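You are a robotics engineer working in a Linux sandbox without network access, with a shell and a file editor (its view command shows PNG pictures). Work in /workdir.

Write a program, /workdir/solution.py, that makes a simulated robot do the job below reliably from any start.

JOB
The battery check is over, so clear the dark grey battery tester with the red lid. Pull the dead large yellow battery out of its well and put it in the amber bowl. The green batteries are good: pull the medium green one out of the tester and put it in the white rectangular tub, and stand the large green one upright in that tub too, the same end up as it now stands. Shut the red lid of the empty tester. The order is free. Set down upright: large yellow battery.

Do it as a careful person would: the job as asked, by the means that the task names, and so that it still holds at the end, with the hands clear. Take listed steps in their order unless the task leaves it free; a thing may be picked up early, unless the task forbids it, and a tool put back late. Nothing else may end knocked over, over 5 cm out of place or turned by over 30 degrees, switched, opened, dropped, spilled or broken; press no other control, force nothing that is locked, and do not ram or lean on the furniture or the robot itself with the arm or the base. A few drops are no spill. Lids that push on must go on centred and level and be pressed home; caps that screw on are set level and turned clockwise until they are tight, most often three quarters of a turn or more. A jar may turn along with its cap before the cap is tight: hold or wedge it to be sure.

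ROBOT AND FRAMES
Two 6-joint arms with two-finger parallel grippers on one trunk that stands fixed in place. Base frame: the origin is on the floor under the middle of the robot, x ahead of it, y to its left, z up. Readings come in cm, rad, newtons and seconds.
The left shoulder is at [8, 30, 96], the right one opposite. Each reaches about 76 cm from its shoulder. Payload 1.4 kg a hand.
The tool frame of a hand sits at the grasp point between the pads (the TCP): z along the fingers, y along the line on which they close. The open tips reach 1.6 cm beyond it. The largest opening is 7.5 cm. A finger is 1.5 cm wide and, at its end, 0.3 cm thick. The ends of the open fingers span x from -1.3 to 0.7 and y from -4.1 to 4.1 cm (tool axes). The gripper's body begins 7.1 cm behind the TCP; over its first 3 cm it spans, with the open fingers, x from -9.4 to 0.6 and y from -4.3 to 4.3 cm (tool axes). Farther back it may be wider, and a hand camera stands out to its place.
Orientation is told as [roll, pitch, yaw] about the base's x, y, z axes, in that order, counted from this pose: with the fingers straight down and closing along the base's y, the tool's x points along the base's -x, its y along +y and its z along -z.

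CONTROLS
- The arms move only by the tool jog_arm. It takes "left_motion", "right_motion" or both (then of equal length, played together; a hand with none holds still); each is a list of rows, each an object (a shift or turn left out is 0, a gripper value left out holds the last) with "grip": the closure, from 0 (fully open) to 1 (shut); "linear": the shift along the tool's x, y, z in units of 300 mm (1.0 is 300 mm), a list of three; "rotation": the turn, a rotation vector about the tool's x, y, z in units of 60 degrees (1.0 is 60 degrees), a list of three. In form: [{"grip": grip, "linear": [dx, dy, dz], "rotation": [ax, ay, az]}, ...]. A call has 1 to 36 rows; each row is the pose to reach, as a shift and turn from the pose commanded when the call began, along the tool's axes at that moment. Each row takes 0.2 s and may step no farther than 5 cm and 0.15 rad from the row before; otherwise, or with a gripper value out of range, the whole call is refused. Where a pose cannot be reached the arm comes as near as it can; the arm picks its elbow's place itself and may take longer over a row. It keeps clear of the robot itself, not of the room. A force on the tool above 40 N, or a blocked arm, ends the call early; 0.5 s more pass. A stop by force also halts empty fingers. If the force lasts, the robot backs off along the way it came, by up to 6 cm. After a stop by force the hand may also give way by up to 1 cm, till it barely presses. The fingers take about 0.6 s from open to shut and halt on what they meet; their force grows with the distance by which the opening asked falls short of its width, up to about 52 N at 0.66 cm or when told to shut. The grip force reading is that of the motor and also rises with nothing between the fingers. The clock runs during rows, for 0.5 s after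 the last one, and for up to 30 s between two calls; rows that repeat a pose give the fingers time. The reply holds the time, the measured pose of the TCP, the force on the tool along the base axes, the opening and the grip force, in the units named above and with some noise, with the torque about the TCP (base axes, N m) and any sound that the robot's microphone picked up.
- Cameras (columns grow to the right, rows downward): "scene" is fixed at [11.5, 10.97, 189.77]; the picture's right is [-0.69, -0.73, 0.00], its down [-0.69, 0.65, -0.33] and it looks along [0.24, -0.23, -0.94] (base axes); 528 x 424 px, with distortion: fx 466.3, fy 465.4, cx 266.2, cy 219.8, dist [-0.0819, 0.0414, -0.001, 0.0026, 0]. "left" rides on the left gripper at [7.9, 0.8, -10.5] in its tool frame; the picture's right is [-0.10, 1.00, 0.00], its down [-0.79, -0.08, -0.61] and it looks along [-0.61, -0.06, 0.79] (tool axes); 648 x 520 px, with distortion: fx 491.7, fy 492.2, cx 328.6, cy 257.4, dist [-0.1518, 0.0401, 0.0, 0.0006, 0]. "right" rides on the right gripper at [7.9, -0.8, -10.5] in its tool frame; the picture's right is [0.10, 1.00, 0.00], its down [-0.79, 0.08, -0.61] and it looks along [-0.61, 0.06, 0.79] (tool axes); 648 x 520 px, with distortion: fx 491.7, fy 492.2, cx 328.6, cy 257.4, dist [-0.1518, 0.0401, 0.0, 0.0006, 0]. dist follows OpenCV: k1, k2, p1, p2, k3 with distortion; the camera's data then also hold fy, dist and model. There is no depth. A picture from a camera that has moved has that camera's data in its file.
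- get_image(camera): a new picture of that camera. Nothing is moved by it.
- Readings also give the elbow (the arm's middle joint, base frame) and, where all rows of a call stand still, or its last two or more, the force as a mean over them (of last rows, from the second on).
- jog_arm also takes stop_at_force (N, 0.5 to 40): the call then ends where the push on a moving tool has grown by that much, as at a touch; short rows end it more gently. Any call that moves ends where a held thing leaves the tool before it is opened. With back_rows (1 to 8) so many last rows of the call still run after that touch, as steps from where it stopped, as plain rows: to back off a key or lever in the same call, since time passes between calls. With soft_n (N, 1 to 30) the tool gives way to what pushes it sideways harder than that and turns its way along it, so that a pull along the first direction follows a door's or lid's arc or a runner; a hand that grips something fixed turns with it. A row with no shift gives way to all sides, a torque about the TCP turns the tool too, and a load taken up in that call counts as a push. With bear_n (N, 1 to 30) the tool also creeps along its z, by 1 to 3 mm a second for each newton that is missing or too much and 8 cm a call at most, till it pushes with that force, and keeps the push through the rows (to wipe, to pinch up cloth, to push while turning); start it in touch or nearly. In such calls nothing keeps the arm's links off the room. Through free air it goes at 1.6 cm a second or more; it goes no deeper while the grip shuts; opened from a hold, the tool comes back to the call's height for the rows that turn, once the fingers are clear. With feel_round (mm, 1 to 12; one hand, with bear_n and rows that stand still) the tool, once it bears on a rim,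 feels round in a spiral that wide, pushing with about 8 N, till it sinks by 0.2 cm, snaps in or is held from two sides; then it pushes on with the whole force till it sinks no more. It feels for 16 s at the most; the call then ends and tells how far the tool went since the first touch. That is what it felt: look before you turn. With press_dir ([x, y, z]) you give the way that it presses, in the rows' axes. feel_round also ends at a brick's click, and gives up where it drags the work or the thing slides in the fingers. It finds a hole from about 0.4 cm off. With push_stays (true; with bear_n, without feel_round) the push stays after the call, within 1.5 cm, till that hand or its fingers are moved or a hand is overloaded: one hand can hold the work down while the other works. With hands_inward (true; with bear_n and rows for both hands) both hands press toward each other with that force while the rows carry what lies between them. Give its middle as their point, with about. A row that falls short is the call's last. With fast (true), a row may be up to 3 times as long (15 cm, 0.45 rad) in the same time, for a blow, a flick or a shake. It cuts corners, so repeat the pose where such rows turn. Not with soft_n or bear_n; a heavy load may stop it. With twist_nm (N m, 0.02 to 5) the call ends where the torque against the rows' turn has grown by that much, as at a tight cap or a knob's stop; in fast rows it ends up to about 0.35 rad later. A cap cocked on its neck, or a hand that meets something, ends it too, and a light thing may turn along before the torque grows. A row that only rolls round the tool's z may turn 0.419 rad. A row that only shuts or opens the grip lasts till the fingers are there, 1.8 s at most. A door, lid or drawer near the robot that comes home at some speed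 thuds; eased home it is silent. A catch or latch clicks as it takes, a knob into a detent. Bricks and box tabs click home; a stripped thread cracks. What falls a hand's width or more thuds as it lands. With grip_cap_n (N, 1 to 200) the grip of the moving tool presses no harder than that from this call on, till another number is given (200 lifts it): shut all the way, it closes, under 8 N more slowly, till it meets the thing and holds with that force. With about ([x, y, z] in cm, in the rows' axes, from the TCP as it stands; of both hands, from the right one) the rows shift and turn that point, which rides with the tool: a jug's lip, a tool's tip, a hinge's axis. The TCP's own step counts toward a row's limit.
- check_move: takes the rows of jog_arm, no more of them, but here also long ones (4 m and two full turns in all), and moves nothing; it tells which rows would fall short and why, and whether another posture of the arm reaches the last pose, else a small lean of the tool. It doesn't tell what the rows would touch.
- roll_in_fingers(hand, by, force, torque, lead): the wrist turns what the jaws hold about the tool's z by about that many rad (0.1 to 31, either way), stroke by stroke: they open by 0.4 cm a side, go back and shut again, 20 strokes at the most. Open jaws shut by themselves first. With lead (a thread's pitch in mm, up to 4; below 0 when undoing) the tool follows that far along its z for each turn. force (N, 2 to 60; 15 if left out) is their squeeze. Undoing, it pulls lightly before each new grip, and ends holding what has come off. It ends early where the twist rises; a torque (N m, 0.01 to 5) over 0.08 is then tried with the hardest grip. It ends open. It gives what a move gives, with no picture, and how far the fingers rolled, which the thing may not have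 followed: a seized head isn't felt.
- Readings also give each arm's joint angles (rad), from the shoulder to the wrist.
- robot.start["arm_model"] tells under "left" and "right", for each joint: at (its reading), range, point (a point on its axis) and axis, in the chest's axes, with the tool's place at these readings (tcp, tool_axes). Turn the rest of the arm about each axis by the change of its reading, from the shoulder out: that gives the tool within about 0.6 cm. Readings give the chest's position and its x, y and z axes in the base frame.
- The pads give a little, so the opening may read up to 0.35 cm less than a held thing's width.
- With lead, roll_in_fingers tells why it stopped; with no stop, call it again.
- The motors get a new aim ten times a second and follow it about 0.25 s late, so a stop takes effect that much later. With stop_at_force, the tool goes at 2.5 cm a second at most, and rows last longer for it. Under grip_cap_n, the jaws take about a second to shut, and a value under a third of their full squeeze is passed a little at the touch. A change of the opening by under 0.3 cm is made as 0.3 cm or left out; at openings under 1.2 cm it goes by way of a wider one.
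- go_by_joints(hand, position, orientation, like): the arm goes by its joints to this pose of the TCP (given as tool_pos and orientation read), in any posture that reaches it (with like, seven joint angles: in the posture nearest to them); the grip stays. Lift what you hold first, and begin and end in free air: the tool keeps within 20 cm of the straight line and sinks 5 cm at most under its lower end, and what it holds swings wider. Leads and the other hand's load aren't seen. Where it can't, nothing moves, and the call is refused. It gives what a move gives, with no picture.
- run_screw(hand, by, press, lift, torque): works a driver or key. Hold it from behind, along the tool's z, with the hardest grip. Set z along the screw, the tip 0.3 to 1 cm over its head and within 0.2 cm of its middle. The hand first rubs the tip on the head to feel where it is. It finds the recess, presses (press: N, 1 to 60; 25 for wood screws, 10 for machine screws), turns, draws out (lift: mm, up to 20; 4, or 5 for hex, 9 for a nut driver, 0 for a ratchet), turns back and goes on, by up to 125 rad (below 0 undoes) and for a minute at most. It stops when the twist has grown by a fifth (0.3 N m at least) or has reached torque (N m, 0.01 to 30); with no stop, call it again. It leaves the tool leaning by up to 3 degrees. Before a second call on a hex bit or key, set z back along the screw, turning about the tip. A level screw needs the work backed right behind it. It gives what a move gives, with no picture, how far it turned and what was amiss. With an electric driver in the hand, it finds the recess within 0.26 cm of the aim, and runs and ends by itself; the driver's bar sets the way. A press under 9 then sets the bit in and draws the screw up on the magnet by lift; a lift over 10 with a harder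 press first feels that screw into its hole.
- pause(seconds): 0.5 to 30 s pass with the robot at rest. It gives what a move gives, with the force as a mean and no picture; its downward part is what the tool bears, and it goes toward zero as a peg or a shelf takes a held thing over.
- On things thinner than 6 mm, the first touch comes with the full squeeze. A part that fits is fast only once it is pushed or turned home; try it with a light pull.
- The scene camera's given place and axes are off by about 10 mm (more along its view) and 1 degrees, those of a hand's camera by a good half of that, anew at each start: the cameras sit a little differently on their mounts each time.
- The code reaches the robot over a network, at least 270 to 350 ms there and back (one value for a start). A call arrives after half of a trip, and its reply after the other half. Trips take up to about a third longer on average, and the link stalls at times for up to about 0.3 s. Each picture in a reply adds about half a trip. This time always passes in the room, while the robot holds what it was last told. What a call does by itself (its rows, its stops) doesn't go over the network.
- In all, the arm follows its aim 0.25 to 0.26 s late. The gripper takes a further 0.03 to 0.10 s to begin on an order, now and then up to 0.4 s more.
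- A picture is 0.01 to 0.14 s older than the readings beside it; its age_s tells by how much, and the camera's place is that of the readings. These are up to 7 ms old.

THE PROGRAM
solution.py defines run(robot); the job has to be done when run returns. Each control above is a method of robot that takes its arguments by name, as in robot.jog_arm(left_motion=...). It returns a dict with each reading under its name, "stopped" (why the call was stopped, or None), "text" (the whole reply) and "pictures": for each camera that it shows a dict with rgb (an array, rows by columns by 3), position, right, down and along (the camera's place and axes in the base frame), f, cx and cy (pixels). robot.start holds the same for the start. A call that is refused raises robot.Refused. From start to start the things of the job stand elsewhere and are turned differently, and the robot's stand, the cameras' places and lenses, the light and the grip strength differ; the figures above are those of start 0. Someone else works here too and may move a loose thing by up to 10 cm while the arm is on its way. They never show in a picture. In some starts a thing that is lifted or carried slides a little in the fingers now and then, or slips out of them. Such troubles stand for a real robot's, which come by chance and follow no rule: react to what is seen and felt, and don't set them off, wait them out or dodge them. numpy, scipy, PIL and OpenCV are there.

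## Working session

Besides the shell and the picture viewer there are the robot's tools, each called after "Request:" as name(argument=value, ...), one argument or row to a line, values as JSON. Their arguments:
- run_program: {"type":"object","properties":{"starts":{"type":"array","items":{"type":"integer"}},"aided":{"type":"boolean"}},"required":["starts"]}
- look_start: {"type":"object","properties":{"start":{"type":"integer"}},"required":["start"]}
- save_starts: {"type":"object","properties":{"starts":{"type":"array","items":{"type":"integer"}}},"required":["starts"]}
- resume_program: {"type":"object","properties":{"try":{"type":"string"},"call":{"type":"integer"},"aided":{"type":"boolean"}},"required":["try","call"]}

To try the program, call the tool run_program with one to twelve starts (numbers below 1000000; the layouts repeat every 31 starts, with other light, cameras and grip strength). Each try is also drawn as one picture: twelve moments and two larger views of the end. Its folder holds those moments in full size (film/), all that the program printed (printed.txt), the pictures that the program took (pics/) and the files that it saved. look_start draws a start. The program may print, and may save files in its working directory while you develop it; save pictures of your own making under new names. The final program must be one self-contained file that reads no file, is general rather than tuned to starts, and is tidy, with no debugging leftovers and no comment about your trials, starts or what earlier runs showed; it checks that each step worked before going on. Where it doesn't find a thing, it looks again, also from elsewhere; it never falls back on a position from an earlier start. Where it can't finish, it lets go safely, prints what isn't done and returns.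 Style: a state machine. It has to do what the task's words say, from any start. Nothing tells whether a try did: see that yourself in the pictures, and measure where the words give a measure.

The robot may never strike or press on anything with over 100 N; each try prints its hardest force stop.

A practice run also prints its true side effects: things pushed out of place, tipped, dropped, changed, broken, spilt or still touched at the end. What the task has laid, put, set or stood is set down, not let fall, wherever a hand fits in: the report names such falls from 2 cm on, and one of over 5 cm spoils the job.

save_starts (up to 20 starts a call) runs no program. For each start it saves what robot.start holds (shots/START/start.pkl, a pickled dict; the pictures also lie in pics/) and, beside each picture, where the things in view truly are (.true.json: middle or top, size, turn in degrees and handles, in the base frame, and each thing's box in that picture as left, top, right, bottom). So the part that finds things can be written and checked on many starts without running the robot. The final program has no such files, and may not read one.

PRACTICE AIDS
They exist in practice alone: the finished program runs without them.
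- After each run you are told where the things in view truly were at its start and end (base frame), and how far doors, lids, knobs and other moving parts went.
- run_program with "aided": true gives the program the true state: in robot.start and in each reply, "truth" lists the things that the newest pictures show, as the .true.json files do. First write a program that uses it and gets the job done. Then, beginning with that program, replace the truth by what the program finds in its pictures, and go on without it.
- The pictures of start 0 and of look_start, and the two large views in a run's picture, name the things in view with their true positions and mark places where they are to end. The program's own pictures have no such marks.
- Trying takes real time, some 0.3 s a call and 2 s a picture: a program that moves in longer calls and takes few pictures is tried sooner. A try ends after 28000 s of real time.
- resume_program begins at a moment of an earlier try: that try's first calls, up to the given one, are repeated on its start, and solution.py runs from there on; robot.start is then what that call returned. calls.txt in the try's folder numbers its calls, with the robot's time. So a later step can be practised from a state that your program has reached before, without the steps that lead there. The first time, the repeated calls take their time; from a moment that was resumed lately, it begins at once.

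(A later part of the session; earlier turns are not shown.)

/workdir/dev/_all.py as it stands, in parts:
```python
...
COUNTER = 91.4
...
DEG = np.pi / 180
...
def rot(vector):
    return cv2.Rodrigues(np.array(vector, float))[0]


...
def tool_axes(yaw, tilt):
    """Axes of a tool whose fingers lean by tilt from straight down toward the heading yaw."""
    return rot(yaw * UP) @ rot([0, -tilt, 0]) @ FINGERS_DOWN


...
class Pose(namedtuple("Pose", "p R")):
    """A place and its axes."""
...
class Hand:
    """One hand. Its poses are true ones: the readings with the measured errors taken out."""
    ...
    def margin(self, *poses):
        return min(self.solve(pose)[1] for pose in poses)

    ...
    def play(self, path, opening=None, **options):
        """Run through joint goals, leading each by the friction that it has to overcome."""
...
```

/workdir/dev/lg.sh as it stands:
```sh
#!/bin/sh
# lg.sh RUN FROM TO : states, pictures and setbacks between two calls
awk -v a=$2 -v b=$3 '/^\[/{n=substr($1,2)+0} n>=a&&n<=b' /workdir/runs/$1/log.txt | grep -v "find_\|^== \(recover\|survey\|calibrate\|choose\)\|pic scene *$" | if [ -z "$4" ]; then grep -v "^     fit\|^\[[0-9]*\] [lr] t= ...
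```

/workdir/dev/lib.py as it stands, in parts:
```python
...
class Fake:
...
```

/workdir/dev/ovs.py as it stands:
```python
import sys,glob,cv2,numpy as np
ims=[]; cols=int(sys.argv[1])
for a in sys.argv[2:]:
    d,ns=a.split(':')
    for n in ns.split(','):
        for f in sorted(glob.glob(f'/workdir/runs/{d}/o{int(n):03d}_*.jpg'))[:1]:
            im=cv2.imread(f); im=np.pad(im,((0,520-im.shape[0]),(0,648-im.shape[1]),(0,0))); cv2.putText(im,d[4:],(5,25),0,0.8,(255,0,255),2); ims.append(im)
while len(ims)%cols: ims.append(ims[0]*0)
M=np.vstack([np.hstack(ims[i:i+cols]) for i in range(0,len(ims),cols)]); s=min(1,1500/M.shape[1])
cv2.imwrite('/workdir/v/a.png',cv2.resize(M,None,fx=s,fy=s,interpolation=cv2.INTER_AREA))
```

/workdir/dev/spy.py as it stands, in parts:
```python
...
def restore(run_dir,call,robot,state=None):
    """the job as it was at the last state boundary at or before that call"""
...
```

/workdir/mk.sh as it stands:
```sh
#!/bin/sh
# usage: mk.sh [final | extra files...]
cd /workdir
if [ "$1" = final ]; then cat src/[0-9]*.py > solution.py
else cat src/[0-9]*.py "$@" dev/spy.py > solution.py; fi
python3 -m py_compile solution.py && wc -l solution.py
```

```bash
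cd /workdir && python3 dev/ovs.py 4 032_start3:44,46,48,53,60,74,108,115,126,150,153,158
```

```text
(no output)
```

View /workdir/v/a.png

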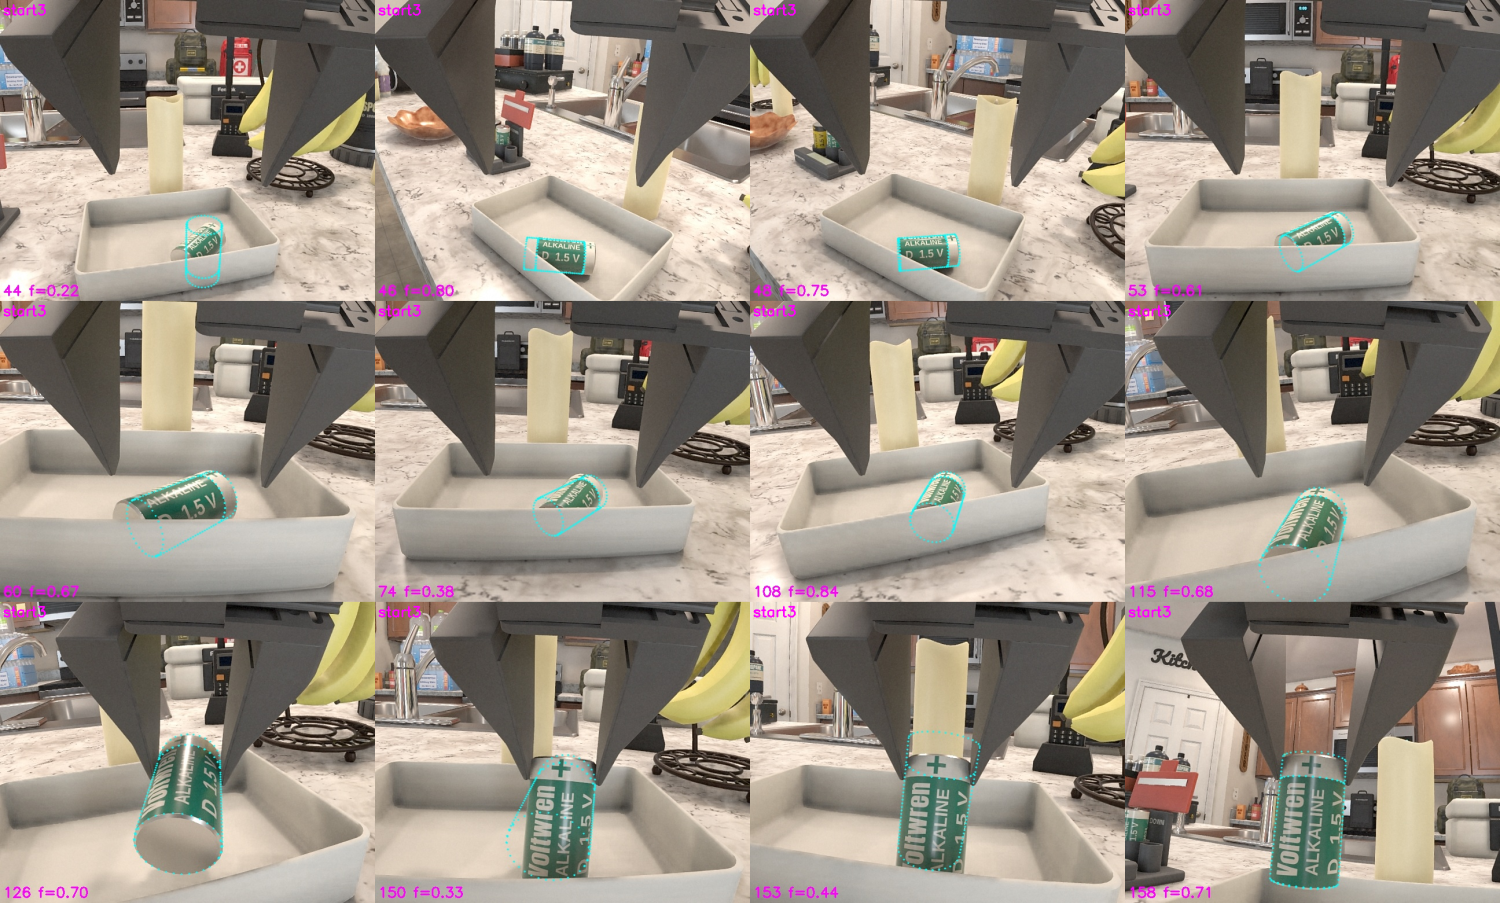

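```bash
cd /workdir && dev/lg.sh 032_start0 117 123 all | cut -c1-130;  dev/lg.sh 032_start0 186 198 all | cut -c1-150; dev/lg.sh 032_start3 120 126 all | cut -c1-130 | head -7; dev/lg.sh 032_start3 185 215 | head -20; python3 dev/ovs.py 4 032_start0:39,110,117,123,166,171,186 032_start3:$(ls runs/032_start3/o19[5-9]* runs/032_start3/o20* | sed 's/.*\/o//; s/_.*//' | uniq | head -1)
```

```text
[117] pic right 
     fit [ 48.93 -28.79  93.09] up=[-0.99 -0.11 -0.01] f=0.65 
     end_evidence 0.48
[118] r t=309 n=9 read=[ 48.77 -27.68  95.69] F=[-2.9 -0.3  1.4] w=6.36 gf=0.0  
[119] r t=310 n=1 read=[ 48.73 -27.73  94.83] F=[3.9 1.3 1.7] w=6.36 gf=0.0  
== close medium green 
[120] r t=316 n=3 read=[ 48.88 -27.67  94.81] F=[-0.9 -0.6  0.2] w=2.76 gf=51.2  
== lift medium green 
[121] r t=318 n=7 read=[ 48.56 -27.73  97.27] F=[-3.7 -0.4 -4.6] w=2.75 gf=52.3  
[122] r t=319 n=1 read=[ 48.6  -27.67  97.49] F=[-1.9 -0.8 -3.9] w=2.75 gf=52.4  
[123] pic right large[40.7, -24.3, 96.2]t89 medium[49.7, -29.1, 95.8]t91 tub[42.4, -31.0, 96.5]t4
     fit [ 48.35 -28.57  96.  ] up=[-0.85  0.52  0.02] f=0.00 tool [ 0.28 -0.19  0.74]
== carry medium green 
[186] pic left 
     fit [53.98 11.58 93.55] up=[-0.43  0.9  -0.04] f=0.63 
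     end_evidence 0.03
[187] l t=428 n=9 read=[52.33 12.52 94.91] F=[-1.1  0.7  1.2] w=4.84 gf=0.1  
[188] l t=429 n=1 read=[52.3  12.46 94.71] F=[-9.3  3.  -1.7] w=4.84 gf=0.1  
[189] l t=430 n=1 read=[52.52 12.44 94.75] F=[-9.3  3.1 -1.9] w=4.84 gf=0.1  
== close large yellow 
[190] l t=432 n=3 read=[52.62 12.41 94.64] F=[-2.6  1.5 -0.1] w=3.27 gf=12.0  
== hang large yellow 
[191] l t=434 n=3 read=[52.63 12.42 94.63] F=[-2.  1.  0.] w=3.98 gf=0.1  
[192] l t=436 n=3 read=[52.61 12.38 94.61] F=[2.8 0.5 0.8] w=3.29 gf=5.4  
[193] l t=438 n=3 read=[52.73 12.38 94.59] F=[ 2.8 -0.5  2.5] w=3.29 gf=5.0  
[194] l t=440 n=3 read=[52.84 12.34 94.67] F=[-1.  -0.3  0.8] w=3.98 gf=0.1  
[195] l t=442 n=3 read=[52.84 12.38 94.65] F=[ 0.8 -0.3  1.2] w=3.3 gf=0.7  
[196] l t=443 n=3 read=[52.83 12.38 94.65] F=[ 0.7 -0.9  1.8] w=3.3 gf=0.6  
[197] l t=446 n=11 read=[52.14 12.68 95.78] F=[-0.2 -0.5 -1.3] w=3.23 gf=4.9 stopped in row 4 (left hand): the held thing left the tool; 
!! SETBACK hang the left arm stopped: stopped in row 4 (left hand): the held thing left the tool; 
[198] l t=447 n=3 read=[52.12 12.69 95.67] F=[-2.3  0.1 -1.9] w=3.15 gf=48.1  
== carry large yellow 
[120] r t=244 n=3 read=[ 59.15 -17.13  94.11] F=[0.2 1.1 1.9] w=3.29 gf=2.9  
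[121] r t=246 n=3 read=[ 59.15 -17.13  94.11] F=[-0.2  0.4  1.3] w=3.29 gf=3.4  
[122] r t=247 n=3 read=[ 59.15 -17.14  94.1 ] F=[-0.6  0.7  1.1] w=4.0 gf=0.1  
[123] r t=249 n=3 read=[ 59.16 -17.15  94.1 ] F=[-2.5 -0.1  0.1] w=3.29 gf=0.3  
[124] r t=250 n=3 read=[ 59.16 -17.15  94.09] F=[-1.6  0.4  1.5] w=3.29 gf=0.8  
[125] r t=253 n=11 read=[ 58.95 -17.19  98.57] F=[-9.3 -4.1 -4.7] w=3.22 gf=4.0  
[126] pic right large[57.9, -16.6, 97.1]t79 tub[60.7, -14.0, 93.4]
[188] pic left 
[193] pic left 
[199] pic left 
== close large yellow 
== lift large yellow 
[209] pic left large[67.0, 18.1, 98.9] lid[70.0, 15.1, 101.3]a100.0 medium[66.7, 14.1, 96.2] tester[65.8, 14.9, 95.0]
== carry large yellow 
!! staged drop large yellow [ 62.63  18.81 100.91]
!! SETBACK carry staged drop
```

View /workdir/v/a.png

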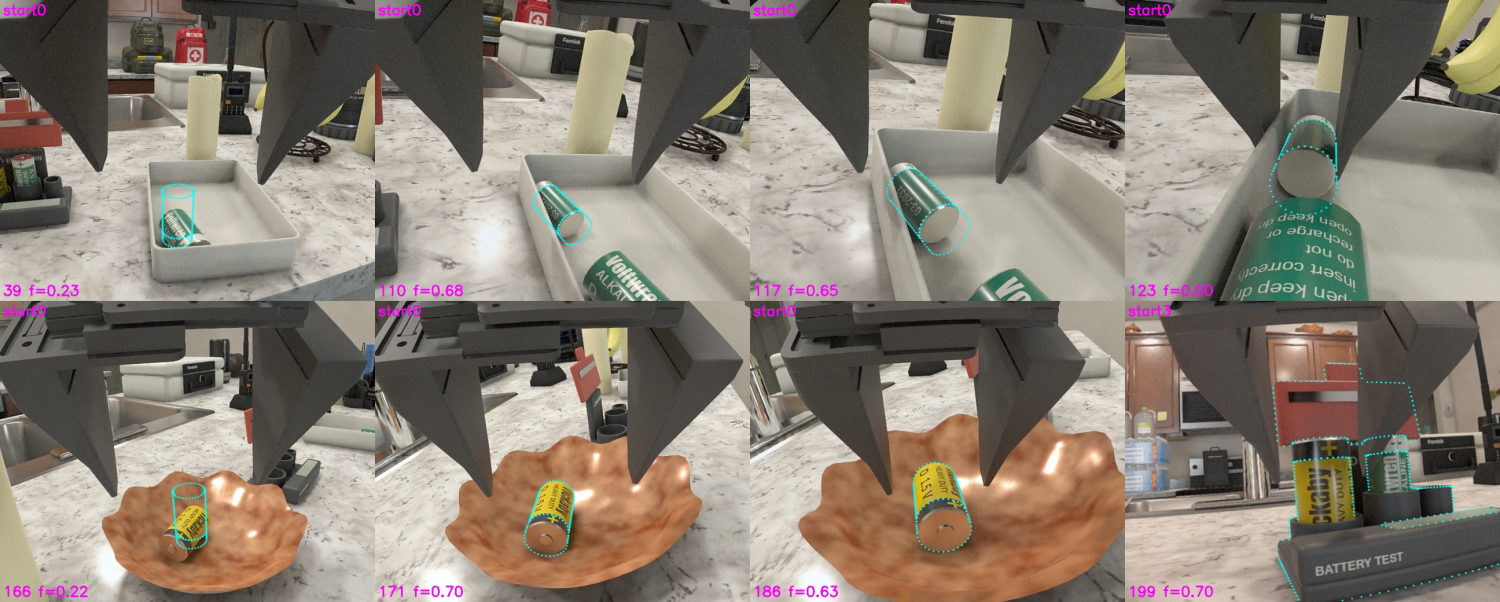

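```bash
cd /workdir && cat > /tmp/k.py <<'E'
exec(open('/workdir/dev/lib.py').read())
r=Fake(0); h=Hand(r,'right'); print(h.arm.range, h.arm.at, h.arm.links, h.arm.wrist, h.arm.base, h.arm.shoulder)
for far in (30,35,40,45,50,55,60,65,70):
    p=h.arm.base*[1,1,0]+[far,0,COUNTER+2.5]
    ok=[t for t in range(-45,91,5) if h.margin(Pose(p,tool_axes(0,t*DEG)))>0.4]
    ok2=[t for t in range(-45,91,5) if h.margin(Pose(p,tool_axes(0,0)@rot([t*DEG,0,0])))>0.4]
    print(far,ok[:1],ok[-1:],'side',ok2[:1],ok2[-1:])
E
python3 /tmp/k.py; cat dev/e10.py | head -40; grep -h "gf=" runs/01[0-3]*/printed.txt | head -5
```

```text
[[-2.58  3.02]
 [-1.54  2.06]
 [ 0.03  3.05]
 [-1.54  1.54]
 [ 0.03  3.11]
 [-2.06  2.06]] [-0.63  0.02  1.58  1.51  1.58 -0.63] [26.4  25.23  7.4 ] [ -4.4    0.   -16.64] [  5.99 -30.    91.89] (np.float64(2.0041955992367613), np.float64(95.98))
30 [-15] [75] side [-45] [55]
35 [-10] [90] side [-45] [50]
40 [0] [90] side [-35] [35]
45 [5] [90] side [] []
50 [15] [90] side [] []
55 [30] [90] side [] []
60 [40] [90] side [] []
65 [50] [90] side [] []
70 [65] [90] side [] []
def along(axis):
    x=unit(np.cross(axis,UP)); return np.c_[x,np.cross(axis,x),axis]
def tr(job,side):
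    v=job.hands[0 if side=='left' else 1].look(); return v
def run(robot):
    job,_=restore('014_start6',47,robot); H=job.hands[0]; job.hand=H; cell=job.cells[0]; job.cell=cell
    P=Pose(np.array([47.05,16.0,COUNTER+1.62]),along(heading(78*DEG)))
    def grip(P,yaw,tilt,off):
        z=tool_axes(yaw,tilt)[:,2]; y=unit(np.cross(z,P.R[:,2])); y=y*np.sign(y@tool_axes(yaw,tilt)[:,1])
        return Pose(P.outer([0,0,off])-0.8*z,np.c_[np.cross(y,z),y,z])
    best=[]
    for d in range(-90,91,10):
        for t in range(0,50,5):
            yaw=H.radial(P.p)+d*DEG; G=grip(P,yaw,t*DEG,2.0); m=H.margin(G,G.shifted(7*UP),G.shifted(-5*G.R[:,2]))
            if m>1: best.append((abs(G.R[2,1])+abs(d)/1000,d,t))
    best.sort(); note(best[:5]); _,d,t=best[0]; yaw=H.radial(P.p)+d*DEG; t*=DEG
    v=job.look_at(P.p,11); P,f=sight_cell(v,cell,P,[1.5,1.5,.5],[.02,.02,.2])
    G=grip(P,yaw,t,2.0); H.swing(G.shifted(7*UP),5.5); H.move(G.shifted(-4.5*G.R[:,2])); H.settle()
    P,f=sight_cell(H.look(),cell,P,[1,1,.5],[.02,.02,.2]); G=grip(P,yaw,t,2.0)
    H.move(G.shifted(-4*G.R[:,2])); H.settle(); H.move(G,pace=.5); H.settle(.2); H.look()
    H.play([H.joints]*3,0,grip_cap_n=6); H.look()
    H.move(H.goal.shifted(2*UP),pace=.5); H.look()
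    H.move(H.goal.shifted(3.5*UP),pace=.5); H.look()
    for cap in (4,3,2,1.5,1):
        H.play([H.joints]*8,0,grip_cap_n=cap); note('cap',cap); H.look()
```

```bash
cd /workdir && dev/lg.sh 032_start3 60 66 all | cut -c1-130; dev/lg.sh 032_start3 213 228 all | grep -v "^\[[0-9]*\] [lr] t" | cut -c1-130; cat runs/018*/log.txt runs/019*/log.txt | awk '/^== /{s=$2;c=$3} s=="lift" && /gf=/{match($0,/w=[0-9.]*/); print c, substr($0,RSTART,RLENGTH)}' | sort | uniq -c | awk '{printf "%s:%s:%s ",$2,$3,$1}';  python3 dev/ovs.py 3 032_start3:$(ls runs/032_start3/o21[5-9]* runs/032_start3/o22* | sed 's/.*\/o//; s/_.*//' | uniq | head -3 | tr '\n' ',' | sed 's/,$//')
```

```text
[60] pic right 
     fit [ 58.45 -16.66  92.43] up=[ 0.75 -0.67  0.02] f=0.67 
     end_evidence 0.38
[61] r t=122 n=9 read=[ 59.44 -15.73  93.43] F=[-3.7 -0.4  1.1] w=7.47 gf=0.1  
[62] r t=123 n=1 read=[ 59.59 -15.69  93.44] F=[-0.9  0.7  1.3] w=7.47 gf=0.1  
[63] r t=124 n=1 read=[ 59.93 -15.62  93.38] F=[-7.  -1.7  1.3] w=7.44 gf=0.1  
[64] r t=125 n=1 read=[ 60.04 -15.59  93.36] F=[-7.6 -1.6  0.6] w=7.44 gf=0.0  
[65] r t=126 n=1 read=[ 60.05 -15.6   93.37] F=[-0.1  1.9  4.4] w=7.44 gf=0.0  
== close large green 
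[66] r t=130 n=3 read=[ 60.59 -15.76  93.38] F=[0.7 0.9 3.1] w=3.55 gf=12.4  
!! SETBACK close the fingers did not close on the large green
!! SETBACK carry staged drop
[217] pic scene large[64.6, 17.0, 97.2]t8 medium[66.5, 14.2, 96.2]
== search large yellow 
     patches []
[220] pic left 
     fit [68.18 14.76 91.3 ] up=[-0. -0.  1.] f=0.72 
== examine large yellow 
[222] pic left 
     fit [68.24 15.11 91.3 ] up=[-0.01 -0.    1.  ] f=0.57 
     fit [68.24 15.12 91.3 ] up=[-0.01 -0.    1.  ] f=0.57 
[224] pic left 
     fit [68.31 14.95 91.14] up=[-0.01  0.02  1.  ] f=0.70 
[226] pic left 
     fit [68.14 15.25 91.42] up=[-0.   -0.01  1.  ] f=0.59 
     fit [68.14 15.25 91.42] up=[-0.   -0.01  1.  ] f=0.59 
[228] pic left 
     fit [68.34 14.98 91.28] up=[-0.02 -0.    1.  ] f=0.63 
large:w=0.0:1 large:w=3.16:9 large:w=3.17:17 large:w=3.18:7 large:w=3.19:29 large:w=3.2:20 large:w=3.21:2 large:w=3.22:11 large:w=3.23:5 medium:w=2.39:11 medium:w=2.4:7 medium:w=2.41:6 medium:w=2.42:11 medium:w=2.44:8 medium:w=2.46:4 ls: cannot access 'runs/032_start3/o21[5-9]*': No such file or directory
```

View /workdir/v/a.png

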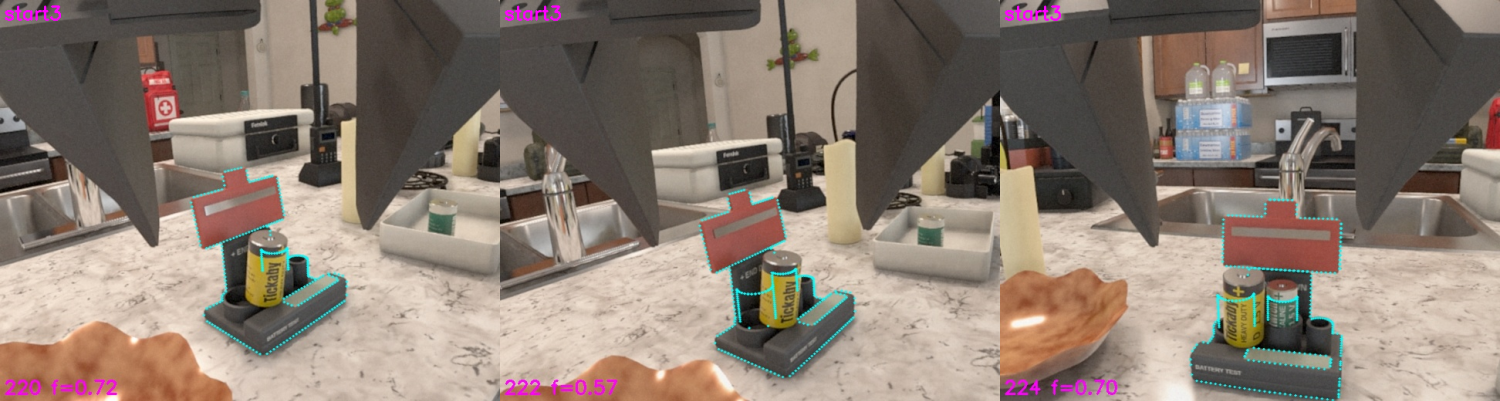

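```bash
cd /workdir && cat > dev/e12.py <<'E'
def run(robot):
    job,_=restore('032_start3',145,robot,'hang'); H=job.hand; cell=job.cell
    def g(w,cap=200,n=3): H.play([H.joints]*n,w,grip_cap_n=cap); return f"{H.width:.2f}/{H.squeeze:.1f}"
    for x in (3.32,3.28,3.24,3.20,3.16,3.28,3.24,3.20,3.24,3.24):
        g(3.8); print('pos',x,g(x),g(x))
    for cap in (1,1,1,2,2,2,3,3):
        g(3.8); print('cap',cap,g(0,cap),g(0,cap),g(0,cap,8))
    for x in (3.2,3.1,3.0,3.2,3.1):
        g(3.8); print('cap1.5+pos',x,g(x,1.5),g(x,1.5),g(x,1.5,8))
E
./mk.sh dev/e12.py
```

```text
1969 solution.py
```

Request:
resume_program(
  try="032_start3",
  call=145,
  aided=true,
)

```text
start 3: the program ran to its end; ended at 446 s after 82 calls; force stops 0; side effects: d cell1 tipped; d cell1 is still touched; picture: runs/033_start3/film.png
truly, at the start (base frame, cm): large battery middle [67.0, 18.4, 95.6], turned -90.0 degrees; amber bowl middle [60.0, 37.0, 93.6], turned 85.0 degrees; medium battery middle [67.0, 14.2, 96.2], turned -90.0 degrees; battery tub middle [60.8, -12.8, 93.4], turned -81.0 degrees; large battery middle [54.0, 11.7, 94.4], turned -51.0 degrees; battery tester lid middle [70.4, 15.0, 101.3], turned to 100.0 degrees (shut 0.0, open 100.0); battery tester middle [66.2, 15.0, 95.0], turned -90.0 degrees; led candle middle [75.6, -12.7, 99.3], turned 60.0 degrees; led candle middle [74.1, 52.4, 99.4], turned 10.0 degrees; bunch of bananas middle [77.8, -37.6, 107.7], turned -90.0 degrees; banana stand middle [80.2, -35.8, 106.5], turned -90.0 degrees
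truly, at the end (base frame, cm): large battery middle [67.0, 18.4, 95.6], turned -90.0 degrees; amber bowl middle [60.0, 37.0, 93.6], turned 85.0 degrees; medium battery middle [67.0, 14.2, 96.2], turned -90.0 degrees; battery tub middle [60.7, -14.1, 93.4], turned -82.0 degrees; large battery middle [58.3, -17.1, 93.4], turned -91.0 degrees; battery tester lid middle [70.4, 15.0, 101.3], turned to 100.0 degrees (shut 0.0, open 100.0); led candle middle [75.6, -12.7, 99.3], turned 60.0 degrees; banana stand middle [80.2, -35.8, 106.5], turned -90.0 degrees; bunch of bananas middle [77.8, -37.6, 107.7], turned -90.0 degrees; battery tester middle [66.2, 15.0, 95.0], turned -90.0 degrees; radio cradle middle [96.5, -29.1, 93.7], turned -104.0 degrees; two-way radio talk key middle [97.2, -26.2, 100.4], slid to -0.0 (shut 0.0, open 0.2); two-way radio middle [96.5, -29.1, 122.1], turned -104.0 degrees; two-way radio power knob middle [96.1, -30.8, 104.8], turned to 0.0 degrees (shut 0.0, open 240.0)
truly, parts that move: battery tester lid turns from 0 (shut) to 100 (open) degrees: 100 at the start, 100 to 100 on the way, 100 at the end; two-way radio talk key slides from 0 (shut) to 2 (open) mm: -0 at the start, -0 to -0 on the way, -0 at the end; two-way radio power knob turns from 0 (shut) to 240 (open) degrees: 0 at the start, 0 to 0 on the way, 0 at the end
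pos 3.32 3.29/1.2 3.29/1.5
pos 3.28 3.33/1.0 3.33/0.4
pos 3.24 3.29/4.4 3.29/4.5
pos 3.2 3.29/5.2 3.29/5.5
pos 3.16 3.29/11.4 3.29/11.5
pos 3.28 3.29/1.6 3.29/2.2
pos 3.24 3.29/4.1 3.29/5.0
pos 3.2 3.29/5.2 3.29/5.6
pos 3.24 3.29/6.0 3.29/5.8
pos 3.24 3.29/5.0 3.29/5.6
cap 1 3.29/5.6 3.29/5.3 3.29/5.1
cap 1 3.29/5.6 3.29/5.4 3.29/5.4
cap 1 3.29/5.6 3.29/5.5 3.29/5.7
cap 2 3.29/6.2 3.29/6.5 3.29/6.2
cap 2 3.29/5.9 3.29/5.6 3.29/6.2
cap 2 3.29/5.9 3.29/6.4 3.29/6.0
cap 3 3.29/6.4 3.29/6.7 3.29/6.5
cap 3 3.29/6.1 3.29/5.7 3.29/5.5
cap1.5+pos 3.2 3.29/5.8 3.29/6.1 3.29/5.7
cap1.5+pos 3.1 3.29/5.5 3.29/4.6 3.29/5.2
cap1.5+pos 3.0 3.29/5.4 3.29/5.2 3.29/5.2
cap1.5+pos 3.2 3.29/5.8 3.29/5.1 3.29/5.1
cap1.5+pos 3.1 3.29/5.4 3.29/4.8 3.29/5.9
```

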